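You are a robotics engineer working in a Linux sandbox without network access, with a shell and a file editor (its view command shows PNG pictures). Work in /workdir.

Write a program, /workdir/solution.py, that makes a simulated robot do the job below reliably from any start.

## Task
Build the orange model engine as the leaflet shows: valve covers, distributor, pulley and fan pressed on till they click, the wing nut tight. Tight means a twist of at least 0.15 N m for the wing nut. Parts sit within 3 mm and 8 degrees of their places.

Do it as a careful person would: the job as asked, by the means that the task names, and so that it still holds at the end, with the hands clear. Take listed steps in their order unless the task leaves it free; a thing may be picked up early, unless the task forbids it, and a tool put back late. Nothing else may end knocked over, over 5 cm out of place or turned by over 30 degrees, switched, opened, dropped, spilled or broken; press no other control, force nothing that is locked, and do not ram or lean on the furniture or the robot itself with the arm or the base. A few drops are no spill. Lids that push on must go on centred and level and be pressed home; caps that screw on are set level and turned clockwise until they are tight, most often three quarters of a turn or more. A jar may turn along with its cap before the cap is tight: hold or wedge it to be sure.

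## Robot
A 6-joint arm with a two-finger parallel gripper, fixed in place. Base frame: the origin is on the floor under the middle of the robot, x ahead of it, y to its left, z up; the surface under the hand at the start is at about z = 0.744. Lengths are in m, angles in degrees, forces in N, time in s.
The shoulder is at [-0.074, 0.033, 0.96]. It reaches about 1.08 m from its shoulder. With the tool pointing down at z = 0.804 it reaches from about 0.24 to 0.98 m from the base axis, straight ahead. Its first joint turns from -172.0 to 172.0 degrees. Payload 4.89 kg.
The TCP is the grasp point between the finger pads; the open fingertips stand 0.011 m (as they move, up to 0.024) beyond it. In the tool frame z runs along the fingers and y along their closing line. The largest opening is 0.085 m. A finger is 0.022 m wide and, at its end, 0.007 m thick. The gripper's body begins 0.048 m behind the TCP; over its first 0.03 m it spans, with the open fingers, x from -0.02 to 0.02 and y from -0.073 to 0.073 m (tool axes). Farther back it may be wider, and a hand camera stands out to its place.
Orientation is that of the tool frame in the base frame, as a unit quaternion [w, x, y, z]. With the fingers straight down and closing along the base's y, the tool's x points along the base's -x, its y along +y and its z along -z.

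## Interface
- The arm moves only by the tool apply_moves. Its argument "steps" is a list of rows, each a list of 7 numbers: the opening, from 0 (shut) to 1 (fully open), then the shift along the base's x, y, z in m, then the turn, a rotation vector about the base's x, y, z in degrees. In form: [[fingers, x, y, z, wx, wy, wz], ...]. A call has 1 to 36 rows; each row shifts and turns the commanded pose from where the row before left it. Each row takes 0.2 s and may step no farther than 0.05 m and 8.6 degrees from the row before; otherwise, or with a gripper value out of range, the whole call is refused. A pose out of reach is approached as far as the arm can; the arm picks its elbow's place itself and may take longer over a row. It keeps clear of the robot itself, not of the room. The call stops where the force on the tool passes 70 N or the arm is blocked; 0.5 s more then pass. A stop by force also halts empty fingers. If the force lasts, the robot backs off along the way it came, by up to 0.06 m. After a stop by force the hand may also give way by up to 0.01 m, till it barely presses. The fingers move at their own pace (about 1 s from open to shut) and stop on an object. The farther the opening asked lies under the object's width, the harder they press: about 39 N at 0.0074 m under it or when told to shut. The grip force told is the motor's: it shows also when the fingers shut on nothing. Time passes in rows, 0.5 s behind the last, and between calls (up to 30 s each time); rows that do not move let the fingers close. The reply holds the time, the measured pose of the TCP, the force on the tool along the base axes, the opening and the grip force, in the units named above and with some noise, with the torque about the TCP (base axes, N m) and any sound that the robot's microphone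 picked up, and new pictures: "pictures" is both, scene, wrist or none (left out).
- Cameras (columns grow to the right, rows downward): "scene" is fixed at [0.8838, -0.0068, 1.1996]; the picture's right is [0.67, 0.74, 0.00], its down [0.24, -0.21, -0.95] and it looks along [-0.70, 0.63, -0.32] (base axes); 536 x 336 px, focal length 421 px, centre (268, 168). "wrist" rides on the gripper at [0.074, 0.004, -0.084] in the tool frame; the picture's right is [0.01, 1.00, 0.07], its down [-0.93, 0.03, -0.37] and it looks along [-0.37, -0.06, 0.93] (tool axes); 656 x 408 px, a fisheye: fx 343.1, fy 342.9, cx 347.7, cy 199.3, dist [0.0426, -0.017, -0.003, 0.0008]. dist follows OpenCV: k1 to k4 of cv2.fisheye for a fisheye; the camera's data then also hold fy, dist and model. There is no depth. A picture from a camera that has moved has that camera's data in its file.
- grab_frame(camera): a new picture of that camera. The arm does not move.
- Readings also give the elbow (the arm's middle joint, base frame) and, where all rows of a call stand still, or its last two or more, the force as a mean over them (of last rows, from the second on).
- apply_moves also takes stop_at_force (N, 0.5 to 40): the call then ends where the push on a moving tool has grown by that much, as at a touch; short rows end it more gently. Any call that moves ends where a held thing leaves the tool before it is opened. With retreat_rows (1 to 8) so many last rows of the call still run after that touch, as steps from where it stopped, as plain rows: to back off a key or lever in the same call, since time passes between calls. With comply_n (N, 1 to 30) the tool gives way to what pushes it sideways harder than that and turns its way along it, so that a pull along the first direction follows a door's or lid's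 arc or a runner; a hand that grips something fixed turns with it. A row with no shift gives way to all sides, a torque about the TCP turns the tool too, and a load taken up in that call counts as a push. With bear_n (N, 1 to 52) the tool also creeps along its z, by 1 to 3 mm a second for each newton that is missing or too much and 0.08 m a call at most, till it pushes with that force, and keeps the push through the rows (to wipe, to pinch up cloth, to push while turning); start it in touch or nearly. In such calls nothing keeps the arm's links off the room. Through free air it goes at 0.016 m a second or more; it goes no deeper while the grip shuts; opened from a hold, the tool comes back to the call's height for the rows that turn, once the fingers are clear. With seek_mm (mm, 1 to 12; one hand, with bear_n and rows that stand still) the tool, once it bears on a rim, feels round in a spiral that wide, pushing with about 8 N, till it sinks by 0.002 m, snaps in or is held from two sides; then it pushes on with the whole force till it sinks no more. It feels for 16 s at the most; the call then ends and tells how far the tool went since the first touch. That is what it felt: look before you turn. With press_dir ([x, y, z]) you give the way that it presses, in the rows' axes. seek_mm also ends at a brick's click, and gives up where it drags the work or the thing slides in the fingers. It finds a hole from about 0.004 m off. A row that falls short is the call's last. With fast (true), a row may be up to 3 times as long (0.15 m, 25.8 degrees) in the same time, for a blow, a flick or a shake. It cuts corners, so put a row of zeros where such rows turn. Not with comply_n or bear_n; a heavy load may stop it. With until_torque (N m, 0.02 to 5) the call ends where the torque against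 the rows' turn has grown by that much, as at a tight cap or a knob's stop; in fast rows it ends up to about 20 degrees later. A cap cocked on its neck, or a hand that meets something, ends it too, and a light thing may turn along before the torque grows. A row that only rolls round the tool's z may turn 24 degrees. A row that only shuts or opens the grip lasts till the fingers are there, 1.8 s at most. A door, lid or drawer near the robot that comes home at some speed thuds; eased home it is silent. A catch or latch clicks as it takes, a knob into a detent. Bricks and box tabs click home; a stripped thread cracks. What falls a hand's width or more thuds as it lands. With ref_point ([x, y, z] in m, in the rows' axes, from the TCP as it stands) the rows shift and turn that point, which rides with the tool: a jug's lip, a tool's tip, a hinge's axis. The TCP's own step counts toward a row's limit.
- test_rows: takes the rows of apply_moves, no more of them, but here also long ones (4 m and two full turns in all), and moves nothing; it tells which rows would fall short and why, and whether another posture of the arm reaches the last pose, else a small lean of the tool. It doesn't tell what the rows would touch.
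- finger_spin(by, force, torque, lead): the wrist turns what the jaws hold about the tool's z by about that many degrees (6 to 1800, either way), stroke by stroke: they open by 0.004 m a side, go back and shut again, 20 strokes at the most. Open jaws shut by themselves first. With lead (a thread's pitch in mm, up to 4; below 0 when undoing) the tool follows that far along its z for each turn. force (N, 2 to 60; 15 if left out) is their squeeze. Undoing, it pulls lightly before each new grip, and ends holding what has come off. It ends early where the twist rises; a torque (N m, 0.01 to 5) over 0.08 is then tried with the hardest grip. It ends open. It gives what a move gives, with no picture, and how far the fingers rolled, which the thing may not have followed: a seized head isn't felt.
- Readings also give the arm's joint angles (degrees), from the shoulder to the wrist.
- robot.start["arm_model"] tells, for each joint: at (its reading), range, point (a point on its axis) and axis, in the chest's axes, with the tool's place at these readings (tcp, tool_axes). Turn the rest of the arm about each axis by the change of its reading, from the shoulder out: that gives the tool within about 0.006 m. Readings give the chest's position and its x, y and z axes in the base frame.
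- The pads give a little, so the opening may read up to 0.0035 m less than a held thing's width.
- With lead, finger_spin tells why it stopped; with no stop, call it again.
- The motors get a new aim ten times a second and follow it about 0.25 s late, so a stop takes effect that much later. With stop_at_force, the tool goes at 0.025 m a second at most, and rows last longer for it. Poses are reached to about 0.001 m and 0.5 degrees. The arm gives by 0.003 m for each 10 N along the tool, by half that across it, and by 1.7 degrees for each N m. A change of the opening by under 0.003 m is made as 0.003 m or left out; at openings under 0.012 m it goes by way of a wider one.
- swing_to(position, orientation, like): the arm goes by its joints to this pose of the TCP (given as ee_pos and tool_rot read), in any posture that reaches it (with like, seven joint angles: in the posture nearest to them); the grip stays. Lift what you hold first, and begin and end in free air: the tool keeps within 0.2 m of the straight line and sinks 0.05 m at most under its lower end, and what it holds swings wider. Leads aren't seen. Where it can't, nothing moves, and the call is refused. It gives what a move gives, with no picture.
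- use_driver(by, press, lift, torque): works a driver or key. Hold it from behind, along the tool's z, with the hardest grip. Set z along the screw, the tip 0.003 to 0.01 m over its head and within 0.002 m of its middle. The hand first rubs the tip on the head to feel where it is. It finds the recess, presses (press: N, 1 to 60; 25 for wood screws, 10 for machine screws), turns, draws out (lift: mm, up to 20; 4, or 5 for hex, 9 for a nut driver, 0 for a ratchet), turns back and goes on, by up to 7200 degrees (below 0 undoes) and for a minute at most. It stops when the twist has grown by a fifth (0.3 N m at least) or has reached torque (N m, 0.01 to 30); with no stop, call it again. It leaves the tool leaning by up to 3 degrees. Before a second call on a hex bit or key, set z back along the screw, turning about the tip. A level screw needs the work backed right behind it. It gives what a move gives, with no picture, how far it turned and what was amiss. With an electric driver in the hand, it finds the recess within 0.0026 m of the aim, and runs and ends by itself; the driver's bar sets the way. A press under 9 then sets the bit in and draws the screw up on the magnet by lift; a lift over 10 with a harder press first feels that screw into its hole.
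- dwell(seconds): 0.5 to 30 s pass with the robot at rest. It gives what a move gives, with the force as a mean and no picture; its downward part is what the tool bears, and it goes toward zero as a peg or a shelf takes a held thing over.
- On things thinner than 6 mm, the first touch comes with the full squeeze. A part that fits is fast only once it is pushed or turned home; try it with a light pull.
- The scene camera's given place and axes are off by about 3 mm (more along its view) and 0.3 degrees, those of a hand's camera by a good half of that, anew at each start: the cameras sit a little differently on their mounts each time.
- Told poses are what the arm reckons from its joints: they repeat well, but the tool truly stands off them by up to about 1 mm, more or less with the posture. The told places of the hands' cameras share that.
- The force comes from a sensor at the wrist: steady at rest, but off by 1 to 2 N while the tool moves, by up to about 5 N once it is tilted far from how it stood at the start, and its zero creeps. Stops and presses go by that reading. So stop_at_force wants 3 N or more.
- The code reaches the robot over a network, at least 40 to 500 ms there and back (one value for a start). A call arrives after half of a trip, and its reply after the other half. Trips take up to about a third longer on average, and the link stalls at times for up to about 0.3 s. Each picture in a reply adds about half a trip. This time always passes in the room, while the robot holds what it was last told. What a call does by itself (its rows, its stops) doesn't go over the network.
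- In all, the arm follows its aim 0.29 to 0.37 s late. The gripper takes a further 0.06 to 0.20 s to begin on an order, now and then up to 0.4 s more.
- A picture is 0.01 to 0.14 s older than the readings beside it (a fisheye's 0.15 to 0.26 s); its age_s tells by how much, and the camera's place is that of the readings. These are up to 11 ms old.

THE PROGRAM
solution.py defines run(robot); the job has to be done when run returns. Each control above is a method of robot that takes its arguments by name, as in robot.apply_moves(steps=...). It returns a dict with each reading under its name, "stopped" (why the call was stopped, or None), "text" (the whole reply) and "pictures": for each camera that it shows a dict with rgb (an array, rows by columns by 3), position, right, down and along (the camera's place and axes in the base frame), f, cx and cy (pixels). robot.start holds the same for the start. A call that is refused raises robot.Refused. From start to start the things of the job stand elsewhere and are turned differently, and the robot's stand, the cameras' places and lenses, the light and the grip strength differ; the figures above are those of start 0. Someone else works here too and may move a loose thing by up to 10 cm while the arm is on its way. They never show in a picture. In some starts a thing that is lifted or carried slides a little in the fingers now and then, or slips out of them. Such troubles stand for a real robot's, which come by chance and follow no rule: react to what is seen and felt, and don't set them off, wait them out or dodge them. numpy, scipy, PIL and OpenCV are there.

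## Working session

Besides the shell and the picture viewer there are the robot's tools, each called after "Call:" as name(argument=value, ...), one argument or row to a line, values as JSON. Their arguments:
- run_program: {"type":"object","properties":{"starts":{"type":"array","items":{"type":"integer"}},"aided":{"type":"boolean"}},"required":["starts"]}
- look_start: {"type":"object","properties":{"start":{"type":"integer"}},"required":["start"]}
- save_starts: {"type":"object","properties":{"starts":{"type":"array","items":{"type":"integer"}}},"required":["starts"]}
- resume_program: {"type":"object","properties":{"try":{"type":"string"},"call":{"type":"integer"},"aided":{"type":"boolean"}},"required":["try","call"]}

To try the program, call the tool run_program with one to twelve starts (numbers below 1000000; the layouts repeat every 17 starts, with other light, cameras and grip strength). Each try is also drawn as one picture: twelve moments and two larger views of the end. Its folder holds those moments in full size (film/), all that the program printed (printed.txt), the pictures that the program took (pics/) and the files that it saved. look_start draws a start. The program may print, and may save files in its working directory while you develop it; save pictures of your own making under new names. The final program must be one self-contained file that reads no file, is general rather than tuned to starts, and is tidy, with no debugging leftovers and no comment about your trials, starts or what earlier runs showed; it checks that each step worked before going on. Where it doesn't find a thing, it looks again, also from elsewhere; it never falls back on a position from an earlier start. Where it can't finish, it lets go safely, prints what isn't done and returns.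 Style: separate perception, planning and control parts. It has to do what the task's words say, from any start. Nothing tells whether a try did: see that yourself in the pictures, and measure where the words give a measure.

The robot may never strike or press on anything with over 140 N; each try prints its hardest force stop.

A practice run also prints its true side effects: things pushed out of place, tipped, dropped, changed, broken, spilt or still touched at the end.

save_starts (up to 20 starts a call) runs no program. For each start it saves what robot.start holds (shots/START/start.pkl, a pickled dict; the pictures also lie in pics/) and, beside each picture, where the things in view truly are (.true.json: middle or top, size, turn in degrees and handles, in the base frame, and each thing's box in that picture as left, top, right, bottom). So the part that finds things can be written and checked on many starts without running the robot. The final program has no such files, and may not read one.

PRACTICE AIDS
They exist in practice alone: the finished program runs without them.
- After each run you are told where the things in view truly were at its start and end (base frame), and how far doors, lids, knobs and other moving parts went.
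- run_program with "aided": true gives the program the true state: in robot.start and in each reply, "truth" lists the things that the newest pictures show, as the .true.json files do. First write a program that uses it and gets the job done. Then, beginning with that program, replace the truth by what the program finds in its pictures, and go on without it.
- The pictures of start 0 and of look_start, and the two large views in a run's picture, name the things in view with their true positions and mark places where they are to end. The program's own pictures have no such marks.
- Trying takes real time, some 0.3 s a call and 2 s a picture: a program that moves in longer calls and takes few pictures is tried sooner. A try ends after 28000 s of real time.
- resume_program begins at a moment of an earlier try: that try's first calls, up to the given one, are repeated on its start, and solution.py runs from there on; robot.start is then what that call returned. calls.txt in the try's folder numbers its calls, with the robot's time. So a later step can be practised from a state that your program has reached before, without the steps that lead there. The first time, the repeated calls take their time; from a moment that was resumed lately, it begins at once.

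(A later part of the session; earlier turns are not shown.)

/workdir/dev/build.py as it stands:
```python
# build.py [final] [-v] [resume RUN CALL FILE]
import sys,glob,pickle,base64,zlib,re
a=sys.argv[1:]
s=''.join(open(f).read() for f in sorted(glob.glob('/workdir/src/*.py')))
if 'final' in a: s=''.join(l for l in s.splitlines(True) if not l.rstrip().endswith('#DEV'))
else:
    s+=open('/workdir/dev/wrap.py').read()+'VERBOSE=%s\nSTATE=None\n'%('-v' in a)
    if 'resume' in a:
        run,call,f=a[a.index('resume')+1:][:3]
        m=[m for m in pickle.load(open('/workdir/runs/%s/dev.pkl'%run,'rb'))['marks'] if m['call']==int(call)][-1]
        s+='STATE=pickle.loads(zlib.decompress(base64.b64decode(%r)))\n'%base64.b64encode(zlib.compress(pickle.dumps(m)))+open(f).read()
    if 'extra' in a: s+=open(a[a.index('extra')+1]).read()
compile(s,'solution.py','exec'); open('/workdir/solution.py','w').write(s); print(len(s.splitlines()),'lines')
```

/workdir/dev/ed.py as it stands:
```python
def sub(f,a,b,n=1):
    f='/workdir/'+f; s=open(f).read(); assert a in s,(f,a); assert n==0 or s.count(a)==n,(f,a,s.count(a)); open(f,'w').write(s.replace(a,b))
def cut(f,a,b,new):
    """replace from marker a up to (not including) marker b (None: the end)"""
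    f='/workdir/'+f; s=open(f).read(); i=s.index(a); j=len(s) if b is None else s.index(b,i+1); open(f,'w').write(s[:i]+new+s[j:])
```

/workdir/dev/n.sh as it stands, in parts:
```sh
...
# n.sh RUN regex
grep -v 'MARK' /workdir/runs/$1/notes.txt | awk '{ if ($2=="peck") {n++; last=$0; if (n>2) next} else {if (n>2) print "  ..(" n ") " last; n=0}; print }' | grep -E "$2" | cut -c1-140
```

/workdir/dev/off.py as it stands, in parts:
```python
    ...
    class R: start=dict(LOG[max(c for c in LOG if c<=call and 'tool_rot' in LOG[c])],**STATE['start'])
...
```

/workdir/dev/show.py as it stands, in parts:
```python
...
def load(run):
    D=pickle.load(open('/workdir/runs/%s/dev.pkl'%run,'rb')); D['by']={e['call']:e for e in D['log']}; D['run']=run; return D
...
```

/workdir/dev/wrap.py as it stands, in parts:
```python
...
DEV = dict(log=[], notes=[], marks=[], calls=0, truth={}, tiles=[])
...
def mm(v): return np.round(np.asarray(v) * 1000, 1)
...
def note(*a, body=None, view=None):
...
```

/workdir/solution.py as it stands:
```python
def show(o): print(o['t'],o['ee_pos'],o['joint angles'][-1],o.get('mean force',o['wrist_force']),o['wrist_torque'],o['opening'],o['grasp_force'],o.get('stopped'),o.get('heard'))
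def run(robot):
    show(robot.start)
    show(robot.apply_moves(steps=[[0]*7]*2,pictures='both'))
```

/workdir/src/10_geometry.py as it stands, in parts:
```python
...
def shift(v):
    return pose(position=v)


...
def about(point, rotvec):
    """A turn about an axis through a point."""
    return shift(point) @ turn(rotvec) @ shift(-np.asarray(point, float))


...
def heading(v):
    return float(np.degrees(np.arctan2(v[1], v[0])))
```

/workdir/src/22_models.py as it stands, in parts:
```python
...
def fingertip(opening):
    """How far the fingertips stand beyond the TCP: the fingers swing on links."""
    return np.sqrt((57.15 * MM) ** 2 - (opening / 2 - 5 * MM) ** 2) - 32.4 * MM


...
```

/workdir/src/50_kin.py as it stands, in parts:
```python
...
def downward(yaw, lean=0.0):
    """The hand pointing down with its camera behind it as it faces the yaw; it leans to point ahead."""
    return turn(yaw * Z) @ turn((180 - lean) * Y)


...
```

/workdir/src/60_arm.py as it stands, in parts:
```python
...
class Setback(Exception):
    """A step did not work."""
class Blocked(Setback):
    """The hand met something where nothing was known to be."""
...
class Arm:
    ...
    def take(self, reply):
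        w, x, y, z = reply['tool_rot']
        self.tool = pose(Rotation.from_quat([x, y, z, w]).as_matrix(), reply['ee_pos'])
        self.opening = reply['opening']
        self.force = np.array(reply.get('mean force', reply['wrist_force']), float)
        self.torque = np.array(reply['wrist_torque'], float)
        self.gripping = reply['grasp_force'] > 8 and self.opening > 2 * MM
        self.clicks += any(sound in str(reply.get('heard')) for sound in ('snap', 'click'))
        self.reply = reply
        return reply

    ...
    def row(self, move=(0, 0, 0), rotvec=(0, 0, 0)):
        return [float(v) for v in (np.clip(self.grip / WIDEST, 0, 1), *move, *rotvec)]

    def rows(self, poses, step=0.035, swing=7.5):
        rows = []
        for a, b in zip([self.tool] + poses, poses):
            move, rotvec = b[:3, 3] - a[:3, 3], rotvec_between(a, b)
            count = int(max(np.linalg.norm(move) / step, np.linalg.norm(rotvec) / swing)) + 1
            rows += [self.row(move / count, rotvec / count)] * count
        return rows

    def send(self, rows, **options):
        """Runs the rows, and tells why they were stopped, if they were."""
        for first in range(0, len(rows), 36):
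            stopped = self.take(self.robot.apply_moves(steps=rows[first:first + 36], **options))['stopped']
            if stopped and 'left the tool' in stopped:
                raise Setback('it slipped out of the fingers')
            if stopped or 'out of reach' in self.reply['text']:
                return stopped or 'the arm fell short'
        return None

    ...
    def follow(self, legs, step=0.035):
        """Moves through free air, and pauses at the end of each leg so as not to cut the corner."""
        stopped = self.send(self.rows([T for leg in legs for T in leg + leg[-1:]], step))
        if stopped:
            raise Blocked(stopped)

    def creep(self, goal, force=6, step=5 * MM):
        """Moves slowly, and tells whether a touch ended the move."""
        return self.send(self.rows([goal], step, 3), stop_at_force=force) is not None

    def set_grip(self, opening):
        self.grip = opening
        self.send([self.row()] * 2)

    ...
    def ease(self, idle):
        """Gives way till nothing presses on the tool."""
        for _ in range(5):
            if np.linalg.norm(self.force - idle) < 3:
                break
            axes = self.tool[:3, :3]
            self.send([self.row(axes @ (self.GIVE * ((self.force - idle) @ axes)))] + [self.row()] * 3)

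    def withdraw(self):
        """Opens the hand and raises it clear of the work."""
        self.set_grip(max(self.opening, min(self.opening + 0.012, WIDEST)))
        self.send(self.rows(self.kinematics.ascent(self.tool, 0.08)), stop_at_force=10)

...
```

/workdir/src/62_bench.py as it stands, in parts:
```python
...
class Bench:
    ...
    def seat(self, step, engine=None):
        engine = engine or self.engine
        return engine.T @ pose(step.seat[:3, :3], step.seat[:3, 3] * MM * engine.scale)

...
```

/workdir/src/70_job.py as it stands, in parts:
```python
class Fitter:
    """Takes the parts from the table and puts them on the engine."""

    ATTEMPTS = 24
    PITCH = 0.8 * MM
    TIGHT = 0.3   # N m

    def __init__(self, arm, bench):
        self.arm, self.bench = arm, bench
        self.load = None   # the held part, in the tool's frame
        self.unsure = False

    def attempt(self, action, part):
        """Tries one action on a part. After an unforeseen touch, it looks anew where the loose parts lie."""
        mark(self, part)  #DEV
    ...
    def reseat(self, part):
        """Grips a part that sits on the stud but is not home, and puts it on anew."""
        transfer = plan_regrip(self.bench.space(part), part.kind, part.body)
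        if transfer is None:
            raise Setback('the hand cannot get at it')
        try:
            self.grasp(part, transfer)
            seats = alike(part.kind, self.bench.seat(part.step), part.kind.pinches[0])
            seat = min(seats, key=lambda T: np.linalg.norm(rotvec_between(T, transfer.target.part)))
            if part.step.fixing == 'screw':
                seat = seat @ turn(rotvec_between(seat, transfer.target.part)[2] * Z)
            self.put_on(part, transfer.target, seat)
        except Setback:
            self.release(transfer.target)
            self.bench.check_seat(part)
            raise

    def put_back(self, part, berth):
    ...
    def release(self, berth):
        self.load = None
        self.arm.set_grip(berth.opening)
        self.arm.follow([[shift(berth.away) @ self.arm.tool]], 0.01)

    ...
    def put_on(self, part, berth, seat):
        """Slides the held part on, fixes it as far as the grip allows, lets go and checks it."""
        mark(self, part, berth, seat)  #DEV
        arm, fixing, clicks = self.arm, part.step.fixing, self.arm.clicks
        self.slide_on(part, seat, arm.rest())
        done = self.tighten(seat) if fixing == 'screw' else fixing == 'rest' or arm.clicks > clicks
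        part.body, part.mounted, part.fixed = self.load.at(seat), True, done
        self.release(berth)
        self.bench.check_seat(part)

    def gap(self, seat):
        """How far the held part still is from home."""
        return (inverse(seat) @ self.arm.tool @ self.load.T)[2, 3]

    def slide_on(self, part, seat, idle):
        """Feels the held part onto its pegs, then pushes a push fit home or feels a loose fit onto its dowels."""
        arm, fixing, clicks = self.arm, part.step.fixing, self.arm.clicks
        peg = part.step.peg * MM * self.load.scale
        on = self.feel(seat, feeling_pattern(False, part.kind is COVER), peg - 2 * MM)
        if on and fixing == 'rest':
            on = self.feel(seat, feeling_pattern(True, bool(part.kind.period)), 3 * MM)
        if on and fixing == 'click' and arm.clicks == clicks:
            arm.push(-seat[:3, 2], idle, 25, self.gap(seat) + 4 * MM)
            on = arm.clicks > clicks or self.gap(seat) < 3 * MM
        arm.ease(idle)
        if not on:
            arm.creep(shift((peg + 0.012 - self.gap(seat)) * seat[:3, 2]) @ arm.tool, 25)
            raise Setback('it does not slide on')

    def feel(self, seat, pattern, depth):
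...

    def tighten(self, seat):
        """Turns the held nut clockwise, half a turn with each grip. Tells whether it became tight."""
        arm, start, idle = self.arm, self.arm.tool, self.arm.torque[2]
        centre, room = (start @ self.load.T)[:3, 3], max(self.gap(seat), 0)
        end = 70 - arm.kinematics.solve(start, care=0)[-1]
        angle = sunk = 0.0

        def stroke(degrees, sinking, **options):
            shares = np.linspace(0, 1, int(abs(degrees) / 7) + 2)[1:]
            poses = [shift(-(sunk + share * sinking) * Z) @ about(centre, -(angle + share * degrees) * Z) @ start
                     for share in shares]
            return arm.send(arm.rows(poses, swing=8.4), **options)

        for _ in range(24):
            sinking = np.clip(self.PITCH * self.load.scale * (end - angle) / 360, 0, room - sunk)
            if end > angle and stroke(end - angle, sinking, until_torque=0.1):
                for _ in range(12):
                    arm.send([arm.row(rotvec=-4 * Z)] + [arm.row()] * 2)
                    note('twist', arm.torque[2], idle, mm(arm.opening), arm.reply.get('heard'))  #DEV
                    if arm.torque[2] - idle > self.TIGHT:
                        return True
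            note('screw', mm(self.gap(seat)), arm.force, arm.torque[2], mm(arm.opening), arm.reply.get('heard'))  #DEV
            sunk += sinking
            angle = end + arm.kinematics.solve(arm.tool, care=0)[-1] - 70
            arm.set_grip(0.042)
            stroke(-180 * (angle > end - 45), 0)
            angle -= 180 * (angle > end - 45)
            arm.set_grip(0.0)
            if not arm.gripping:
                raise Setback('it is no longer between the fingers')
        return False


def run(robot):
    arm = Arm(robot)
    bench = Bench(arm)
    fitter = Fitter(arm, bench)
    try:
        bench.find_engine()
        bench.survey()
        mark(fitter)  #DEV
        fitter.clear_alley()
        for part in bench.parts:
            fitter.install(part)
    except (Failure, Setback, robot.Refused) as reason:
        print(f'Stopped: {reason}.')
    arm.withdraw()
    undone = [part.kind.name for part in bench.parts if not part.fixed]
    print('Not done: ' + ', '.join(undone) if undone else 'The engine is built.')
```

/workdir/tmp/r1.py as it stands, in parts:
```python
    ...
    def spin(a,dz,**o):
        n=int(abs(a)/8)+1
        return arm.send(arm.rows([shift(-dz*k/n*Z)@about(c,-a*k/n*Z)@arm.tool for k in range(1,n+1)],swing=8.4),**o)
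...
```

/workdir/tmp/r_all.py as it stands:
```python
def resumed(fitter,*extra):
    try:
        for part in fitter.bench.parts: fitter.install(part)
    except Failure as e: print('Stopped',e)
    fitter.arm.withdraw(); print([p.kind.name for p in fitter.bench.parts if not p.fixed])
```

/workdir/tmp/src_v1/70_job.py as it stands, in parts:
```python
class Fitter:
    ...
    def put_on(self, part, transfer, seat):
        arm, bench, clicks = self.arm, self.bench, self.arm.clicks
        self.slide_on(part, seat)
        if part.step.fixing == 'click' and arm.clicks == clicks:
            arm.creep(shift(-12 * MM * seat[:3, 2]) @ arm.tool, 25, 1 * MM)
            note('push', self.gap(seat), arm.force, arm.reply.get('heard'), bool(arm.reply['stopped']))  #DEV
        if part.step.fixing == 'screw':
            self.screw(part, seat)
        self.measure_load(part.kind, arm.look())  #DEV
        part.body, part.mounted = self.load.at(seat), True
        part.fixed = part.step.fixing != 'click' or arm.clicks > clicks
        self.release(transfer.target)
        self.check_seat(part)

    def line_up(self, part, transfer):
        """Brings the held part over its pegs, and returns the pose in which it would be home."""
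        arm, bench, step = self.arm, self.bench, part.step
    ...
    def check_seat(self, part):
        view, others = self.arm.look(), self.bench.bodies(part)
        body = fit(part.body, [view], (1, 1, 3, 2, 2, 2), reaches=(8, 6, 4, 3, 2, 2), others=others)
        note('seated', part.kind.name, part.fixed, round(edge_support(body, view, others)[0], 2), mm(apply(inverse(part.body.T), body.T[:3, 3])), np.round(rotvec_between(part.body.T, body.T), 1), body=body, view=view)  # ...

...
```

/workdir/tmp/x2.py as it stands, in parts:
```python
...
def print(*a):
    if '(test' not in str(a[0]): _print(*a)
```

```bash
cd /workdir && cat > tmp/o7.py <<'E'
exec(open('/workdir/dev/off.py').read())
D=pickle.load(open('/workdir/runs/%s/dev.pkl'%sys.argv[1],'rb')); L={e['call']:e for e in D['log']}
sc=[n['call'] for n in D['notes'] if n['text'].split()[1] in('screw','twist')]
a,b=map(int,sys.argv[2:4]) if len(sys.argv)>2 else (sc[0]-3,sc[-1]+3)
p0=np.array(L[a]['ee_pos']); cmd=np.zeros(3)
for c in range(a+1,b):
    e=L.get(c)
    if not e or 'tool_rot' not in e: continue
    s=np.array(e['kw']['steps']); cmd+=s[:,1:4].sum(0); w,x,y,z=e['tool_rot']; R=Rotation.from_quat([x,y,z,w]).as_matrix()
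    print(c,len(s),'cmd',mm(cmd),'meas',mm(e['ee_pos']-p0),'tilt',np.round(np.degrees(R[:2,2]),1),'j6',round(e['joint angles'][-1]),'F',np.round(e['wrist_force']).astype(int),'%.2f'%e['wrist_torque'][2],mm(e['opening']),(e['stopped'] or '')[:12])
E
python tmp/o7.py 028_start44 | head -70
```

```text
434 10 cmd [ -0.1   0.5 -19.1] meas [  0.3   0.9 -10.6] tilt [ 0.2 -0. ] j6 64 F [0 0 0] 0.04 12.4 stopped in r
435 2 cmd [ -0.1   0.5 -19.1] meas [  0.3   0.9 -10.6] tilt [ 0.2 -0. ] j6 64 F [ 0  0 -1] 0.04 12.4 
436 1 cmd [ -0.1   0.5 -19.1] meas [  0.3   0.9 -10.6] tilt [ 0.2 -0. ] j6 70 F [0 0 0] 0.05 12.4 
437 2 cmd [ -0.1   0.5 -19.1] meas [  0.3   0.9 -10.6] tilt [ 0.2 -0. ] j6 70 F [0 0 0] 0.04 42.3 
438 26 cmd [ -0.1   1.5 -18.9] meas [  0.5   2.3 -10.2] tilt [-0.4 -0.1] j6 -110 F [ 0  0 -1] 0.02 42.3 
439 2 cmd [ -0.1   1.5 -18.9] meas [  0.2   1.  -10.2] tilt [-0.4 -0.3] j6 -110 F [-2 -4 -1] 0.03 12.4 
440 26 cmd [ -0.3   1.5 -19.4] meas [  1.    1.  -10.4] tilt [ 0.  -0.6] j6 70 F [ 4 -4 -1] 0.04 12.4 
441 2 cmd [ -0.3   1.5 -19.4] meas [  1.1   0.9 -10.4] tilt [ 0.  -0.6] j6 70 F [ 0  0 -1] 0.01 42.3 
442 26 cmd [ -1.1   2.4 -19.8] meas [ -1.2   2.2 -10.9] tilt [-0.3 -0.3] j6 -110 F [ 0  0 -1] 0.01 42.3 
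443 2 cmd [ -1.1   2.4 -19.8] meas [ -1.2   1.6 -10.8] tilt [-0.1 -0.5] j6 -110 F [-2 -4  0] 0.01 12.4 
444 26 cmd [  0.1   1.8 -20.2] meas [  1.9   0.5 -11.2] tilt [ 0.4 -0.4] j6 70 F [ 4 -3  0] 0.04 12.4 
445 2 cmd [  0.1   1.8 -20.2] meas [  1.9   0.5 -11.1] tilt [ 0.4 -0.3] j6 70 F [ 0  0 -1] 0.02 42.3 
446 26 cmd [ -1.4   3.1 -20.2] meas [ -0.9   3.5 -10.3] tilt [ 0.2 -0.1] j6 -110 F [ 0 -1 -1] 0.02 42.3 
447 2 cmd [ -1.4   3.1 -20.2] meas [ -1.5   1.8 -10.5] tilt [ 0.  -0.5] j6 -110 F [-3 -7  0] 0.00 12.4 
448 26 cmd [  0.1   2.3 -21.3] meas [  2.4   0.5 -10.9] tilt [ 0.4 -0.6] j6 70 F [ 5 -6  0] 0.05 12.4 
449 2 cmd [  0.1   2.3 -21.3] meas [  2.5   0.4 -10.9] tilt [ 0.4 -0.6] j6 70 F [ 0  0 -1] 0.02 42.3 
450 26 cmd [ -2.1   3.7 -21.9] meas [ -2.    3.6 -12. ] tilt [ 0.2 -0.2] j6 -110 F [ 0  0 -1] 0.00 42.3 
451 2 cmd [ -2.1   3.7 -21.9] meas [ -2.3   2.  -12.3] tilt [ 0.  -0.5] j6 -110 F [-2 -6 -1] 0.00 12.4 
452 26 cmd [  0.2   2.7 -21.5] meas [  3.3   0.1 -12.6] tilt [ 0.4 -0.5] j6 70 F [ 7 -7 -1] 0.05 12.4 
453 2 cmd [  0.2   2.7 -21.5] meas [  3.4   0.  -12.6] tilt [ 0.4 -0.5] j6 70 F [ 0  0 -1] 0.02 42.3 
454 26 cmd [ -2.8   4.6 -20.9] meas [ -2.6   4.7 -10.5] tilt [ 0.1 -0.4] j6 -110 F [ 0  0 -1] 0.01 42.3 
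455 2 cmd [ -2.8   4.6 -20.9] meas [ -3.2   2.4 -10.6] tilt [-0.1 -0.7] j6 -110 F [-3 -8 -1] -0.02 12.4 
456 26 cmd [  0.4   3.1 -22.6] meas [  3.9  -0.2 -10.9] tilt [ 0.2 -0.8] j6 70 F [ 7 -9  1] 0.06 12.4 
457 2 cmd [  0.4   3.1 -22.6] meas [  4.   -0.4 -10.8] tilt [ 0.2 -0.7] j6 70 F [ 0  0 -1] 0.02 42.3 
458 26 cmd [ -3.3   5.4 -24.1] meas [ -3.1   4.8 -13.6] tilt [ 0.2 -0.6] j6 -110 F [ 0  0 -1] 0.00 42.3 
459 2 cmd [ -3.3   5.4 -24.1] meas [ -3.8   2.4 -13.7] tilt [ 0.2 -0.8] j6 -110 F [-3 -9  0] 0.00 12.4 
460 26 cmd [  0.5   3.9 -23.1] meas [  4.4  -0.1 -13.8] tilt [ 0.5 -1. ] j6 70 F [  9 -12  -4] 0.07 12.4 
461 2 cmd [  0.5   3.9 -23.1] meas [  4.5  -0.2 -13.8] tilt [ 0.5 -1. ] j6 70 F [ 0  0 -1] 0.01 42.3 
462 26 cmd [ -3.6   6.  -22. ] meas [ -3.5   5.5 -11.4] tilt [ 0.4 -0.6] j6 -109 F [ 0  0 -1] 0.00 42.3 
463 2 cmd [ -3.6   6.  -22. ] meas [ -4.4   3.  -11.4] tilt [ 0.2 -1. ] j6 -109 F [ -4 -10   0] -0.04 12.4 
464 26 cmd [  0.8   4.  -23.6] meas [  4.    0.3 -11.6] tilt [ 0.4 -1.1] j6 68 F [ 0  0 -1] -0.02 12.0 stopped in r
465 3 cmd [  0.8   4.  -23.6] meas [  3.9   0.1 -11.7] tilt [ 0.2 -1.3] j6 72 F [ 0 -1 -1] 0.01 12.0 
466 3 cmd [  0.8   4.  -23.6] meas [  3.8  -0.1 -11.7] tilt [ 0.2 -1.2] j6 76 F [ 0 -4  0] 0.03 12.0 
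467 3 cmd [  0.8   4.  -23.6] meas [  3.7  -0.5 -11.7] tilt [ 0.  -1.3] j6 80 F [ 0 -4 -1] 0.04 12.0 
468 3 cmd [  0.8   4.  -23.6] meas [  3.6  -0.6 -11.7] tilt [-0.1 -1.5] j6 84 F [-2 -4 -1] 0.06 12.0 
469 3 cmd [  0.8   4.  -23.6] meas [  3.4  -0.9 -11.7] tilt [ 0.  -1.3] j6 88 F [-2 -5  0] 0.06 12.0 
470 3 cmd [  0.8   4.  -23.6] meas [  3.2  -1.2 -11.6] tilt [-0.1 -1.3] j6 92 F [-2 -5  1] 0.04 12.0 
471 3 cmd [  0.8   4.  -23.6] meas [  3.1  -1.3 -11.6] tilt [-0.2 -1.5] j6 96 F [-2 -5  0] 0.06 12.0 
472 3 cmd [  0.8   4.  -23.6] meas [  3.   -1.5 -11.6] tilt [-0.3 -1.5] j6 100 F [-4 -7  0] 0.03 12.0 
473 3 cmd [  0.8   4.  -23.6] meas [  2.8  -1.6 -11.6] tilt [-0.4 -1.5] j6 104 F [-4 -6  0] 0.05 12.0 
474 3 cmd [  0.8   4.  -23.6] meas [  2.8  -1.6 -11.9] tilt [-0.4 -1.5] j6 108 F [-4 -7  1] 0.06 12.0 
475 3 cmd [  0.8   4.  -23.6] meas [  2.6  -1.7 -12. ] tilt [-0.6 -1.5] j6 112 F [-4 -7  0] 0.06 12.0 
476 3 cmd [  0.8   4.  -23.6] meas [  2.4  -1.8 -12. ] tilt [-0.7 -1.6] j6 116 F [ -4 -10   1] 0.08 12.0 
477 2 cmd [  0.8   4.  -23.6] meas [  2.4  -1.8 -12. ] tilt [-0.6 -1.5] j6 116 F [0 0 0] 0.03 42.1 
478 26 cmd [ -1.    7.4 -24.7] meas [  1.6   4.  -12.8] tilt [-0.3 -0.3] j6 -64 F [ 0  0 -1] 0.01 42.1 
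479 2 cmd [ -1.    7.4 -24.7] meas [ -0.4   3.1 -12.8] tilt [-0.6 -0.5] j6 -64 F [-6 -4  0] -0.01 12.0 
480 20 cmd [ -0.6   5.2 -25.3] meas [  2.8   0.3 -13.2] tilt [-0.  -0.8] j6 70 F [ 1 -7  0] 0.05 12.0 
481 2 cmd [ -0.6   5.2 -25.3] meas [  2.8   0.2 -13.2] tilt [-0.1 -0.8] j6 70 F [ 0  0 -1] 0.01 42.1 
482 26 cmd [ -3.1   6.9 -25.4] meas [  0.    3.6 -13.2] tilt [-0.2 -0.3] j6 -110 F [ 0 -1 -1] 0.01 42.1 
483 2 cmd [ -3.1   6.9 -25.4] meas [ -0.5   1.5 -13.2] tilt [-0.3 -0.6] j6 -110 F [-3 -7  0] 0.01 12.0 
484 26 cmd [ -2.6   6.4 -26. ] meas [  1.3   0.6 -13.5] tilt [ 0.  -0.7] j6 70 F [  2 -10   0] 0.05 12.0 
485 2 cmd [ -2.6   6.4 -26. ] meas [  1.4   0.6 -13.5] tilt [-0.  -0.8] j6 70 F [ 0  0 -1] 0.02 41.6 
486 26 cmd [ -3.6   7.6 -26.2] meas [ -0.9   4.  -13.9] tilt [-0.4 -0.8] j6 -110 F [ 0 -1 -1] 0.02 41.6 
487 2 cmd [ -3.6   7.6 -26.2] meas [ -1.5   2.  -14. ] tilt [-0.4 -1. ] j6 -110 F [-3 -8  0] 0.00 12.0 
488 26 cmd [ -2.1   6.6 -26.4] meas [  2.6   0.5 -14.1] tilt [-0.  -0.8] j6 70 F [ 2 -9 -1] 0.06 12.0 
489 2 cmd [ -2.1   6.6 -26.4] meas [  2.6   0.5 -14.1] tilt [-0.  -0.8] j6 70 F [ 0  0 -1] 0.01 42.1 
490 26 cmd [ -4.4   7.9 -26.4] meas [ -1.2   5.  -13.5] tilt [ 0.2 -0.3] j6 -110 F [ 0 -1 -1] 0.01 42.1 
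491 2 cmd [ -4.4   7.9 -26.4] meas [ -2.3   2.1 -13.8] tilt [-0.2 -0.8] j6 -110 F [ -4 -11   0] 0.01 12.0 
492 26 cmd [ -2.1   6.8 -27.1] meas [  3.    0.2 -14.4] tilt [ 0.2 -1. ] j6 70 F [ 4 -9  0] 0.05 12.0 
493 2 cmd [ -2.1   6.8 -27.1] meas [  3.1   0.1 -14.4] tilt [ 0.2 -1. ] j6 70 F [ 0  0 -1] 0.01 42.1 
494 26 cmd [ -4.8   8.5 -27.2] meas [ -1.3   4.8 -13.9] tilt [ 0.  -0.5] j6 -110 F [ 0  0 -1] 0.01 42.1 
495 2 cmd [ -4.8   8.5 -27.2] meas [ -2.2   2.1 -14. ] tilt [-0.  -0.9] j6 -110 F [ -4 -10   1] 0.00 12.0 
496 26 cmd [ -2.6   7.4 -28.1] meas [  2.9   0.3 -14.6] tilt [ 0.3 -1. ] j6 70 F [  6 -10   0] 0.06 12.0 
497 2 cmd [ -2.6   7.4 -28.1] meas [  3.    0.2 -14.6] tilt [ 0.2 -1. ] j6 70 F [ 0  0 -1] 0.02 42.1 
498 26 cmd [ -5.3   9.1 -28.4] meas [ -1.9   5.  -14.8] tilt [-0.1 -0.7] j6 -110 F [ 0 -1 -1] 0.02 42.1 
499 2 cmd [ -5.3   9.1 -28.4] meas [ -2.7   2.3 -14.8] tilt [-0.3 -1.1] j6 -110 F [ -4 -10   1] 0.01 12.0 
500 26 cmd [ -2.6   7.7 -28.9] meas [  3.8   0.5 -15. ] tilt [ 0.3 -1.1] j6 63 F [ 0 -1  0] -0.02 12.0 stopped in r
501 3 cmd [ -2.6   7.7 -28.9] meas [  3.7   0.4 -15. ] tilt [ 0.3 -1.2] j6 67 F [ 0 -1  0] 0.03 12.0 
502 3 cmd [ -2.6   7.7 -28.9] meas [  3.7   0.2 -15. ] tilt [ 0.1 -1.4] j6 71 F [ 0 -3  0] 0.07 12.0 
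503 3 cmd [ -2.6   7.7 -28.9] meas [  3.7   0.1 -15. ] tilt [ 0.  -1.5] j6 75 F [ 0 -3  0] 0.07 12.0 Exception ignored on flushing sys.stdout:
BrokenPipeError: [Errno 32] Broken pipe
```

```bash
cd /workdir && cat > tmp/e40.py <<'E'
exec(open('/workdir/dev/ed.py').read())
sub('src/60_arm.py',"""        self.opening = reply['opening']
""","""        self.opening, self.roll = reply['opening'], reply['joint angles'][-1]
""")
sub('src/60_arm.py',"""                raise Setback('it slipped out of the fingers')
            if stopped or""","""                raise Setback('it slipped out of the fingers')
            if stopped and 'limit' in stopped:
                raise Blocked(stopped)
            if stopped or""")
sub('src/60_arm.py',"""    def set_grip(self, opening):""","""    def spin(self, degrees, sinking=0.0, pivot=None, **options):
        \"\"\"Turns clockwise about the upright through the pivot or the TCP, and tells whether it was stopped.\"\"\"
        pivot = self.tool[:3, 3] if pivot is None else pivot
        poses = [shift(-share * sinking * Z) @ about(pivot, -share * degrees * Z) @ self.tool
                 for share in np.linspace(0, 1, int(abs(degrees) / 7) + 2)[1:]]
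        return self.send(self.rows(poses), **options) is not None

    def set_grip(self, opening):""")
cut('src/70_job.py','    def tighten(self, seat):','def run(robot):','''    def tighten(self, seat):
        """Turns the held nut clockwise, half a turn with each grip. Tells whether it became tight."""
        arm, idle, lead = self.arm, self.arm.torque[2], self.PITCH * self.load.scale / 360
        hub = pivot = (arm.tool @ self.load.T)[:3, 3] + (NUT.bare * MM + fingertip(arm.opening)) * Z
        lowest = hub[2] - max(self.gap(seat), 0)
        for _ in range(30):
            start, roll, degrees = arm.tool[:3, 3], arm.roll, max(self.STROKE_END - arm.roll, 5)
            if arm.spin(degrees, min(lead * degrees, hub[2] - lowest), pivot, until_torque=0.1) and self.cinch(idle):
                return True
            note('screw', mm(hub[2] - lowest), arm.force, arm.torque[2], mm(arm.opening), arm.reply.get('heard'))  #DEV
            # Over half a turn, the nut draws the hand round its true axis.
            axis = (start + arm.tool[:3, 3]) / 2 if arm.roll - roll > 170 else hub
            hub, pivot = np.r_[axis[:2], max(hub[2] - lead * (arm.roll - roll), lowest)], None
            if arm.roll > self.STROKE_END - 10:
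                self.regrip(hub)
        return False

    def cinch(self, idle):
        """Turns on in small steps, and tells whether the twist rose to that of a tight nut."""
        arm = self.arm
        for _ in range(12):
            arm.send([arm.row(rotvec=-4 * Z)] + [arm.row()] * 2)
            note('twist', arm.torque[2], idle, mm(arm.opening), arm.reply.get('heard'))  #DEV
            if arm.torque[2] - idle > self.TIGHT:
                return True
        return False

    def regrip(self, hub):
        """Lets go of the nut, turns back by half a turn and grips it again with the TCP at the hub."""
        arm = self.arm
        arm.set_grip(0.042)
        arm.spin(-180)
        arm.follow([[shift(hub) @ downward(heading(-arm.tool[:3, 0]))]])
        arm.set_grip(0.0)
        if not arm.gripping:
            raise Setback('it is no longer between the fingers')


''')
sub('src/70_job.py',"""    TIGHT = 0.3   # N m
""","""    STROKE_END = 70   # the wrist's angle
    TIGHT = 0.3       # N m
""")
E
python tmp/e40.py; grep -n "def plan_regrip" -A22 src/54_grips.py; grep -n "screw" src/54_grips.py; grep -h "stopped" runs/0{27,28,30}*/calls.txt | sed 's/[0-9.]\+/N/g' | cut -c1-160 | sort | uniq -c | sort -rn | head; cat dev/wrap.py
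```

```text
169:def plan_regrip(space, kind, part):
170-    """A transfer that begins and ends where the part sits on its stud, or None."""
171-    for grip in mounting_grips(kind):
172-        hold, width = hold_for(part, grip, [(Z, kind.bare * MM * part.scale)]), grip.pinch.width * MM * part.scale
173-        found = hold is not None and best_berth(space, alike(kind, part.T, grip.pinch), part, hold, width,
174-                                                lambda T, tool: ([0.04 * Z], [5 * MM * Z]), np.inf)
175-        if found:
176-            return Transfer(found.cost, width, hold, found, found)
177-    return None
178-
179-
180-def plan_laying(space, kind, part, rest, spots, height=0.0):
181-    """The best transfer that lays a part down at one of the spots in this turn, handy for the next grip; or None.
182-
183-    The part is let go at the given height over the table."""
184-    lying = shift(height * Z) @ resting(kind, rest, part.scale).T
185-    poses = [shift(spot) @ turn(yaw * Z) @ lying for spot in spots for yaw in range(0, 360, 30)]
186-    outward = -0.45 if rest is kind.rests[0] else 0.3
187-    poses = [T for T in poses if abs(T[2, 2]) > 0.9 or T[:2, 2] @ unit(T[:2, 3]) < outward]
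188-    rooms = [min(gap(part.at(T), thing, 0.04) for thing in space.things) for T in poses]
189-    poses = [T for T, room in zip(poses, rooms) if room > max(0.7 * max(rooms), 5 * MM)]
190-
191-    def goals(grip):


# ---------------- development wrapper ----------------
import pickle, base64, zlib, time, traceback
np.set_printoptions(precision=2, suppress=True, linewidth=200, legacy='1.25')
DEV = dict(log=[], notes=[], marks=[], calls=0, truth={}, tiles=[])
TRUE = {'intake manifold':MANIFOLD,'distributor':DISTRIBUTOR,'finned valve cover':COVER,'crank pulley':PULLEY,'cooling fan':FAN,'carburetor':CARBURETOR,'round air cleaner':CLEANER,'wing nut':NUT}
CENTRE = {'intake manifold':10.25,'distributor':17,'finned valve cover':8,'crank pulley':7,'cooling fan':13,'carburetor':11,'round air cleaner':8.5,'wing nut':7.4}
def mm(v): return np.round(np.asarray(v) * 1000, 1)
def _name(body): return next((n for n, k in TRUE.items() if k.shape is body.shape), 'engine')
def note(*a, body=None, view=None):
    text = '%d ' % DEV['calls'] + ' '.join(str(x) for x in a).replace('np.float64', '')
    if body:
        n = _name(body); cs = DEV['truth'].get(n)
        if cs:
            e, t = min(((body.world(CENTRE[n] * MM * Z) - c, t) for c, t in cs), key=lambda p: np.linalg.norm(p[0]))
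            text += ' err%s' % mm(e) + (' TILT%d' % t if abs(t - angle_between(body.T[:3, 2], Z)) > 5 else '')
    DEV['notes'].append(dict(text=text, call=DEV['calls'], body=(_name(body), body.T, body.scale) if body else None,
                             view=view and (getattr(view, 'call', 0), view.T, view.tool, view.opening)))
    if VERBOSE: print(text)
def _plain(x):
    if isinstance(x, Body): return ('Body', 'leaflet' if x.shape is LEAFLET else _name(x), x.T, x.scale)
    if isinstance(x, (Transfer, Berth)): return (type(x).__name__, *map(_plain, x))
    if isinstance(x, Part): return ('Part', [s is x.step for s in STEPS].index(True))
    return x
def _rich(x, bench):
    if isinstance(x, tuple) and x and isinstance(x[0], str):
        if x[0] == 'Body': return Body({'engine': ENGINE, 'leaflet': LEAFLET}.get(x[1]) or TRUE[x[1]].shape, x[2], x[3])
        if x[0] == 'Part': return bench.parts[x[1]]
        return globals()[x[0]](*[_rich(y, bench) for y in x[1:]])
    return x
def mark(fitter, *extra):
    b, a = fitter.bench, fitter.arm
    DEV['marks'].append(dict(call=DEV['calls'], start={k: v for k, v in START.items() if k in ('arm_model', 'chest axes', 'chest position')},
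        arm=dict(correction=a.correction, mounts=a.mounts, grip=a.grip), engine=_plain(b.engine), leaflet=_plain(b.leaflet),
        parts=[(_plain(p.body), {k: v for k, v in vars(p).items() if k not in ('body', 'step', 'kind')}) for p in b.parts], load=_plain(fitter.load), extra=[_plain(x) for x in extra],
        more={k: v for k, v in vars(b).items() if isinstance(v, np.ndarray)}))
    note('MARK', len(extra))
class Logged:
    def __init__(self, robot): self.r, self.start, self.Refused = robot, START, robot.Refused
    def __getattr__(self, name):
        def call(**kw):
            o = getattr(self.r, name)(**kw); DEV['calls'] += 1
            e = dict(o, call=DEV['calls'], name=name, kw=kw)
            if o.get('pictures'):
                e['pictures'] = {c: dict(p, rgb=None) for c, p in o['pictures'].items()}
                DEV['truth'] = {}
                for t in o.get('truth') or []: DEV['truth'].setdefault(t['name'], []).append((np.array(t.get('centre', (0, 0, 0))), t.get('tilt')))
            DEV['log'].append(e)
            return {k: v for k, v in o.items() if k != 'truth'}
        return call
_view = Arm.view
def _tagged(self, reply):
    v = _view(self, reply); v.call = DEV['calls']; return v
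Arm.view = _tagged
def restore(robot):
    m = STATE; arm = Arm(robot); vars(arm).update(m['arm']); bench = Bench(arm); fitter = Fitter(arm, bench)
    bench.engine, bench.leaflet, bench.wrist = _rich(m['engine'], bench), _rich(m['leaflet'], bench), wrist_shape(arm.mount)
    vars(bench).update(m['more'])
    for p, (b, done) in zip(bench.parts, m['parts']): p.body = _rich(b, bench); vars(p).update(done)
    fitter.load = _rich(m['load'], bench)
    return fitter, [_rich(x, bench) for x in m['extra']]
_run = run
def run(robot):
    global START
    START = dict(robot.start, **(STATE['start'] if STATE else {})); DEV['calls'] = STATE['call'] if STATE else 0
    DEV['log'].append(dict(START, call=DEV['calls'], name='start', kw={}, pictures={c: dict(p, rgb=None) for c, p in (START.get('pictures') or {}).items()}))
    t0 = time.time()
    try:
        if STATE:
            fitter, extra = restore(Logged(robot)); resumed(fitter, *extra)
        else: _run(Logged(robot))
    except Exception:
        print(traceback.format_exc()[-900:])
    finally:
        print('calls', DEV['calls'], 'real %.0fs cpu %.0fs' % (time.time() - t0, time.process_time()))
        pickle.dump(DEV, open('dev.pkl', 'wb')); open('notes.txt', 'w').write('\n'.join(n['text'] for n in DEV['notes']) + '\n')
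```

```bash
cd /workdir && cat > tmp/o8.py <<'E'
exec(open('/workdir/dev/off.py').read())
import re,collections,os
C=collections.Counter()
for r in sorted(glob.glob('/workdir/runs/0*')):
    if not os.path.exists(r+'/dev.pkl'): continue
    try: D=pickle.load(open(r+'/dev.pkl','rb'))
    except Exception: continue
    for e in D.get('log',[]):
        if e.get('stopped'): C[re.sub(r'-?[0-9.]+','N',e['stopped'])]+=1
for k,v in C.most_common(): print(v,k)
E
python tmp/o8.py; grep -n "def hold_for" -A25 src/54_grips.py; grep -n "def mounting_grips" -A15 src/54_grips.py
```

```text
906 stopped in row N: the force on the tool changed by as much as was asked; the commanded pose now lies on the row's line, as far along as the tool got
41 stopped in row N: the held thing left the tool; the commanded pose is now the measured one
35 stopped in row N: the torque grew by the amount asked; the commanded pose is now the measured one
2 stopped in row N: it sank and bears again, or is held from two sides; the commanded pose is now the measured one
40:def hold_for(part, grip, floors):
41-    """The part's pose in the tool's frame for this grip, or None.
42-
43-    The pads get enough of the faces and nothing that is wider, and keep above the floors, which are
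44-    (normal, least height) in the part's frame."""
45-    pinch, rotation, size = grip.pinch, grip.rotation, part.scale * MM
46-    half = pinch.width / 2 * size
47-    tip = fingertip(2 * half)
48-    faces = np.array([[(x, y, z) for x in np.arange(pinch.xs[0], pinch.xs[1] + 1, 4)
49-                       for z in np.arange(pinch.zs[0], pinch.zs[1] + 0.1)] for y in both(pinch.width / 2)])
50-    faces = apply(pinch.frame, faces) * size @ rotation
51-    centre = faces.mean((0, 1))
52-    reach = 0.01 + abs(grip.corner) * np.ptp(faces, axis=(0, 1)) / 2
53-    places = centre + grid((0.5 + abs(grip.corner)) * MM, reach[0] * X, (reach[2] + 0.002) * Z) + (0.011 - tip) * Z
54-    for (normal, height), x, y in itertools.product(floors, both(0.011), both(half + 0.01)):
55-        places = places[(places + (x, y, tip)) @ (normal @ rotation) >= height]
56-    cloud = part.shape.cloud * part.scale @ rotation
57-    places = places[cloud[:, 2].min() - places[:, 2] > -0.042]
58-    wider = cloud[np.abs(apply(inverse(pinch.frame), part.shape.cloud / MM)[:, 1]) > pinch.width / 2 + 0.6]
59-
60-    def on_pad(points, margin):
61-        x, z = (points[:, axis] - places[:, axis, None] for axis in (0, 2))
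62-        return ((np.abs(x) < 0.011 + margin) & (z < tip + margin / 2)).sum(1)
63-
64-    touched = np.minimum(*(on_pad(face, -1.5 * MM) for face in faces)) * (on_pad(wider, 1.5 * MM) == 0)
65-    if not (touched >= 4).any():
150:def mounting_grips(kind):
151-    return [Grip(0.5 * rank, pinch, (pinch.frame @ turn((180 + lean) * Y))[:3, :3])
152-            for rank, lean in enumerate(kind.leans) for pinch in kind.pinches]
153-
154-
155-def plan_mounting(space, step, part, seat):
156-    """The best transfer that takes a lying part onto its seat, or None."""
157-    kind, length = step.kind, (step.peg + 8) * MM * part.scale
158-
159-    def from_seat(T, tool):
160-        return [-0.04 * tool[:3, 2], 0.04 * T[:3, 2]], [share * length * T[:3, 2] for share in (0.5, 1)]
161-
162-    def goals(grip):
163-        targets = [T for T in alike(kind, seat, grip.pinch) if T[2, :3] @ grip.rotation[:, 2] < 0.05]
164-        return targets, (Z, kind.bare * MM * part.scale), from_seat
165-
```

```bash
cd /workdir && cat > tmp/e41.py <<'E'
exec(open('/workdir/dev/ed.py').read())
sub('src/60_arm.py',"'limit' in stopped","'passed its limit' in stopped")
sub('src/70_job.py',"""        done = self.tighten(seat) if fixing == 'screw' else fixing == 'rest' or arm.clicks > clicks
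        part.body, part.mounted, part.fixed = self.load.at(seat), True, done
        self.release(berth)
        self.bench.check_seat(part)
""","""        part.body, part.mounted = self.load.at(seat), True
        try:
            part.fixed = self.tighten(seat) if fixing == 'screw' else fixing == 'rest' or arm.clicks > clicks
        finally:
            self.release(berth)
            self.bench.check_seat(part)
""")
sub('src/70_job.py',"""        except Setback:
            self.release(transfer.target)
            self.bench.check_seat(part)
""","""        except Setback:
            if self.load:
                self.release(transfer.target)
            self.bench.check_seat(part)
""")
sub('src/70_job.py',"""        \"\"\"Feels the held part onto its pegs, then pushes a push fit home or feels a loose fit onto its dowels.\"\"\"
        arm, fixing, clicks = self.arm, part.step.fixing, self.arm.clicks
        peg = part.step.peg * MM * self.load.scale
""","""        \"\"\"Feels the held part onto its pegs, then pushes a push fit home or feels a loose fit onto its dowels.

        A part that does not go on is drawn back, unless it sticks or sat on the stud before.\"\"\"
        arm, fixing, clicks = self.arm, part.step.fixing, self.arm.clicks
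        peg = part.step.peg * MM * self.load.scale
        threaded = self.gap(seat) < peg
""")
sub('src/70_job.py',"""        if not on:
            arm.creep(shift((peg + 0.012 - self.gap(seat)) * seat[:3, 2]) @ arm.tool, 25)
            raise Setback('it does not slide on')
""","""        if not on and not threaded:
            if not arm.creep(shift((peg + 0.012 - self.gap(seat)) * seat[:3, 2]) @ arm.tool, 25):
                raise Setback('it does not slide on')
            arm.ease(idle)
""")
sub('src/70_job.py',"""    arm.withdraw()
    undone""","""    with contextlib.suppress(Setback):
        arm.withdraw()
    undone""")
E
python tmp/e41.py; python dev/build.py resume 028_start45 351 tmp/r_all.py; grep -n MARK runs/028_start4[45]/notes.txt | tail -40 | cut -d: -f1,3 | tr '\n' ' ' | sed 's#runs/028_##g; s#/notes.txt##g'
```

```text
2242 lines
start44:96 MARK 3 start44:103 MARK 1 start44:126 MARK 3 start44:140 MARK 1 start44:166 MARK 1 start44:188 MARK 3 start44:205 MARK 1 start44:227 MARK 3 start44:243 MARK 1 start44:266 MARK 3 start44:282 MARK 1 start44:305 MARK 3 start44:320 MARK 1 start44:342 MARK 3 start44:356 MARK 1 start44:378 MARK 3 start44:385 MARK 1 start44:409 MARK 1 start44:431 MARK 3 start45:25 MARK 0 start45:25 MARK 1 start45:47 MARK 3 start45:55 MARK 1 start45:79 MARK 1 start45:102 MARK 3 start45:118 MARK 1 start45:141 MARK 3 start45:155 MARK 1 start45:177 MARK 3 start45:192 MARK 1 start45:214 MARK 3 start45:231 MARK 1 start45:254 MARK 3 start45:269 MARK 1 start45:291 MARK 3 start45:298 MARK 1 start45:320 MARK 3 start45:327 MARK 1 start45:351 MARK 1 start45:373 MARK 3 
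```

Call:
resume_program(
  try="028_start45",
  call=351,
  aided=true,
)

```text
start 45: the program ran to its end; ended at 1182 s after 109 calls; force stops 0; side effects: none; picture: runs/033_start45/film.png
truly, at the start (base frame, m): intake manifold middle [0.658, 0.243, 0.749], turned -147.0 degrees; carburetor middle [0.36, 0.46, 0.75], turned 163.0 degrees; round air cleaner middle [0.537, 0.251, 0.747], turned -55.0 degrees; distributor middle [0.615, 0.339, 0.748], turned -118.0 degrees; finned valve cover middle [0.424, 0.554, 0.747], turned -15.0 degrees; finned valve cover middle [0.312, 0.585, 0.747], turned 173.0 degrees; crank pulley middle [0.339, 0.368, 0.746], turned -128.0 degrees; cooling fan middle [0.703, 0.389, 0.752], turned -133.0 degrees; wing nut middle [0.8, 0.415, 0.745], turned -172.0 degrees; boxed car middle [0.198, 0.626, 0.75], turned 15.0 degrees; flat teal box right front ear middle [0.066, 0.646, 0.738], turned to -0.0 degrees (shut 90.0, open 0.0); flat teal box right side middle [0.12, 0.721, 0.738], turned to 0.0 degrees (shut 90.0, open 0.0); flat teal box inner wall middle [-0.041, 0.666, 0.738], turned to 0.0 degrees (shut 90.0, open 0.0); flat teal box wall top middle [-0.027, 0.685, 0.738], turned to -0.0 degrees (shut 90.0, open 0.0); flat teal box front wall middle [-0.012, 0.706, 0.738], turned to -0.0 degrees (shut 90.0, open 0.0)
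truly, at the end (base frame, m): intake manifold middle [0.518, 0.431, 0.86], turned -36.0 degrees; carburetor middle [0.517, 0.431, 0.878], turned 144.0 degrees; round air cleaner middle [0.517, 0.431, 0.898], turned -31.0 degrees; distributor middle [0.486, 0.388, 0.867], turned -147.0 degrees; finned valve cover middle [0.552, 0.396, 0.851], turned -36.0 degrees; finned valve cover middle [0.474, 0.453, 0.851], turned -36.0 degrees; crank pulley middle [0.473, 0.369, 0.798], turned 144.0 degrees; cooling fan middle [0.463, 0.356, 0.832], turned -36.0 degrees; wing nut middle [0.518, 0.431, 0.915], turned 16.0 degrees; model engine leaflet middle [0.65, 0.614, 0.869], turned -36.0 degrees
truly, parts that move: flat teal box right front ear turns from 90 (shut) to 0 (open) degrees: -0 at the start, -0 to -0 on the way, -0 at the end; flat teal box right side turns from 90 (shut) to 0 (open) degrees: 0 at the start, 0 to 0 on the way, 0 at the end; flat teal box inner wall turns from 90 (shut) to 0 (open) degrees: 0 at the start, 0 to 0 on the way, 0 at the end; flat teal box wall top turns from 90 (shut) to 0 (open) degrees: -0 at the start, -0 to -0 on the way, -0 at the end; flat teal box front wall turns from 90 (shut) to 0 (open) degrees: -0 at the start, -0 to -0 on the way, -0 at the end; flat teal box right back ear turns from 90 (shut) to 0 (open) degrees: 0 at the start, 0 to 0 on the way, 0 at the end; flat teal box right lid wing turns from 90 (shut) to 0 (open) degrees: 0 at the start, 0 to 0 on the way, 0 at the end
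[]
calls 460 real 369s cpu 10s
```

```bash
cd /workdir && python dev/nut.py '033*'; python tmp/o7.py 033_start45 | sed 's/  */ /g' | awk 'NR<22 || NR>58'; python dev/build.py resume 028_start44 409 tmp/r_all.py
```

```text
033_start45 sc 1.06 dz 6.0 turns 6.4 pitch/sc 0.88 tip 1.7 1.6 off [-0.6  0.3] Fxy 5 Fz -3 1 twists 12 minopen 12.9
376 11 cmd [ 0.3 0.4 -20.7] meas [ 0.6 0.7 -10.8] tilt [-0.4 -0.4] j6 67 F [1 1 2] 0.03 14.1 stopped in r
377 2 cmd [ 0.3 0.4 -20.7] meas [ 0.6 0.7 -10.8] tilt [-0.5 -0.3] j6 67 F [0 1 1] 0.03 14.1 
378 1 cmd [ 0.3 0.4 -20.7] meas [ 0.6 0.7 -10.8] tilt [-0.3 -0.2] j6 72 F [3 2 0] 0.06 14.1 
379 2 cmd [ 0.3 0.4 -20.7] meas [ -0.4 0.5 -10.7] tilt [-0.3 -0.2] j6 72 F [0 1 0] 0.03 42.6 
380 26 cmd [ 0.3 0.4 -20.7] meas [ 0.2 0.7 -10.4] tilt [0.2 0.2] j6 -108 F [0 0 0] 0.03 42.9 
381 2 cmd [ 0.9 0.1 -22.2] meas [ 0.5 0.3 -12. ] tilt [0.2 0.3] j6 -108 F [0 0 1] 0.02 42.6 
382 2 cmd [ 0.9 0.1 -22.2] meas [ 0.6 0.5 -11.8] tilt [0.2 0.3] j6 -108 F [0 1 1] 0.02 14.1 
383 26 cmd [ 0.9 0.1 -22.6] meas [ 1.2 0.3 -12.3] tilt [-0.1 -0.3] j6 70 F [0 0 0] 0.05 14.1 
384 2 cmd [ 0.9 0.1 -22.6] meas [ 1.2 0.4 -12.3] tilt [-0.2 -0.4] j6 70 F [-1 0 1] 0.03 42.6 
385 26 cmd [ 0.9 0.1 -22.6] meas [ 1.1 0.6 -11.6] tilt [-0. 0.3] j6 -110 F [-1 1 0] 0.02 42.9 
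386 2 cmd [ 0.7 -0.1 -23.4] meas [ 0.2 0.2 -12.9] tilt [ 0.1 -0.1] j6 -110 F [0 1 1] 0.05 42.6 
387 2 cmd [ 0.7 -0.1 -23.4] meas [ 0.7 0.3 -12.8] tilt [ 0.2 -0.1] j6 -110 F [1 3 1] 0.02 14.1 
388 26 cmd [ 0.7 -0.1 -23.8] meas [ 1.1 0.4 -13.1] tilt [ 0.1 -0.1] j6 70 F [0 1 0] 0.05 14.1 
389 2 cmd [ 0.7 -0.1 -23.8] meas [ 1.1 0.4 -13. ] tilt [ 0.1 -0.1] j6 70 F [0 1 0] 0.02 41.4 
390 26 cmd [ 0.7 -0.1 -23.8] meas [ 0.7 0.4 -12.7] tilt [ 0.1 -0.1] j6 -110 F [0 1 0] 0.01 41.4 
391 2 cmd [ 0.9 -0.2 -23.8] meas [ 0.7 0.4 -12.7] tilt [ 0.1 -0.1] j6 -110 F [0 0 1] 0.02 41.4 
392 2 cmd [ 0.9 -0.2 -23.8] meas [ 0.8 0.6 -12.6] tilt [ 0.1 -0. ] j6 -110 F [1 1 0] 0.02 14.1 
393 26 cmd [ 0.9 -0.2 -24.3] meas [ 1.1 0.3 -13. ] tilt [-0.2 0.2] j6 70 F [-1 0 0] 0.06 14.1 
394 2 cmd [ 0.9 -0.2 -24.3] meas [ 1.1 0.4 -13. ] tilt [-0.2 0.2] j6 70 F [-1 1 0] 0.03 42.6 
395 26 cmd [ 0.9 -0.2 -24.3] meas [ 1.1 0.5 -12.7] tilt [-0.3 0.2] j6 -110 F [-1 0 0] 0.01 42.9 
396 2 cmd [ 0.7 -0.2 -24.8] meas [ 0.3 -0.1 -13.7] tilt [ 0.4 -0.2] j6 -110 F [-1 0 0] 0.02 42.6 
434 2 cmd [ 1.1 0. -31. ] meas [ 1. 0.3 -16.7] tilt [-0.1 -0.2] j6 70 F [-1 0 0] 0.01 41.4 
435 26 cmd [ 1.1 0. -31. ] meas [ 0.6 0.3 -16.5] tilt [-0.1 0. ] j6 -110 F [0 0 0] 0.04 41.4 
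436 2 cmd [ 1.4 -0. -31.1] meas [ 0.6 0.3 -16.5] tilt [-0.1 0. ] j6 -110 F [-1 0 0] 0.05 41.4 
437 2 cmd [ 1.4 -0. -31.1] meas [ 0.5 0.2 -16.5] tilt [-0.1 0. ] j6 -110 F [-1 0 0] 0.03 14.1 
438 26 cmd [ 1.4 -0. -31.5] meas [ 1. -0.1 -16.9] tilt [-0.2 -0.2] j6 70 F [0 0 0] 0.06 14.1 
439 2 cmd [ 1.4 -0. -31.5] meas [ 1. 0. -16.9] tilt [-0.2 -0.2] j6 70 F [-1 0 0] 0.04 42.6 
440 26 cmd [ 1.4 -0. -31.5] meas [ 0.9 0.1 -16.6] tilt [ 0. -0.] j6 -110 F [-2 0 0] 0.01 42.6 
441 2 cmd [ 1.2 -0.1 -31.9] meas [ 0.9 0.1 -16.6] tilt [ 0. -0.] j6 -110 F [-1 0 0] 0.01 42.6 
442 2 cmd [ 1.2 -0.1 -31.9] meas [ 0.8 0. -16.6] tilt [ 0. -0.] j6 -110 F [-2 0 0] 0.00 14.1 
443 26 cmd [ 1.2 -0.1 -32.3] meas [ 0.7 0. -16.8] tilt [-0.1 -0. ] j6 -9 F [-1 1 0] 0.00 13.7 stopped in r
444 3 cmd [ 1.2 -0.1 -32.3] meas [ 0.7 0. -16.8] tilt [-0.1 -0. ] j6 -5 F [0 0 0] -0.02 13.7 
445 3 cmd [ 1.2 -0.1 -32.3] meas [ 0.7 0. -16.8] tilt [-0.1 -0. ] j6 -1 F [0 0 0] -0.02 13.3 
446 3 cmd [ 1.2 -0.1 -32.3] meas [ 0.7 0. -16.8] tilt [-0.1 -0. ] j6 3 F [0 0 0] 0.06 13.3 
447 3 cmd [ 1.2 -0.1 -32.3] meas [ 0.7 0. -16.8] tilt [-0.1 -0. ] j6 7 F [-1 0 1] 0.08 13.3 
448 3 cmd [ 1.2 -0.1 -32.3] meas [ 0.7 0. -16.9] tilt [-0.1 -0. ] j6 11 F [-1 0 0] 0.13 13.3 
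449 3 cmd [ 1.2 -0.1 -32.3] meas [ 0.7 0.1 -16.9] tilt [-0.1 -0. ] j6 15 F [-1 0 1] 0.11 13.3 
450 3 cmd [ 1.2 -0.1 -32.3] meas [ 0.7 0.1 -16.9] tilt [-0.1 -0. ] j6 19 F [0 0 0] 0.15 12.9 
451 3 cmd [ 1.2 -0.1 -32.3] meas [ 0.7 0.1 -16.9] tilt [-0.1 -0. ] j6 23 F [0 0 0] 0.13 12.9 
452 3 cmd [ 1.2 -0.1 -32.3] meas [ 0.7 0.1 -16.9] tilt [-0.1 -0. ] j6 26 F [0 0 0] 0.21 12.9 
453 3 cmd [ 1.2 -0.1 -32.3] meas [ 0.7 0.1 -16.9] tilt [-0.1 -0. ] j6 30 F [-1 0 1] 0.20 12.9 
454 3 cmd [ 1.2 -0.1 -32.3] meas [ 0.7 0.1 -16.9] tilt [-0.1 0. ] j6 35 F [1 0 0] 0.30 12.9 
455 3 cmd [ 1.2 -0.1 -32.3] meas [ 0.7 0.1 -16.9] tilt [-0.1 0. ] j6 38 F [0 0 1] 0.33 12.9 
456 2 cmd [ 1.2 -0.1 -32.3] meas [ 0.7 0.1 -16.9] tilt [-0.1 0. ] j6 39 F [0 0 0] 0.01 30.8 
457 5 cmd [ 1.2 -0.1 7.7] meas [ 0.6 0. 23.4] tilt [-0.1 0. ] j6 39 F [-1 0 0] 0.04 30.8 
2242 lines
```

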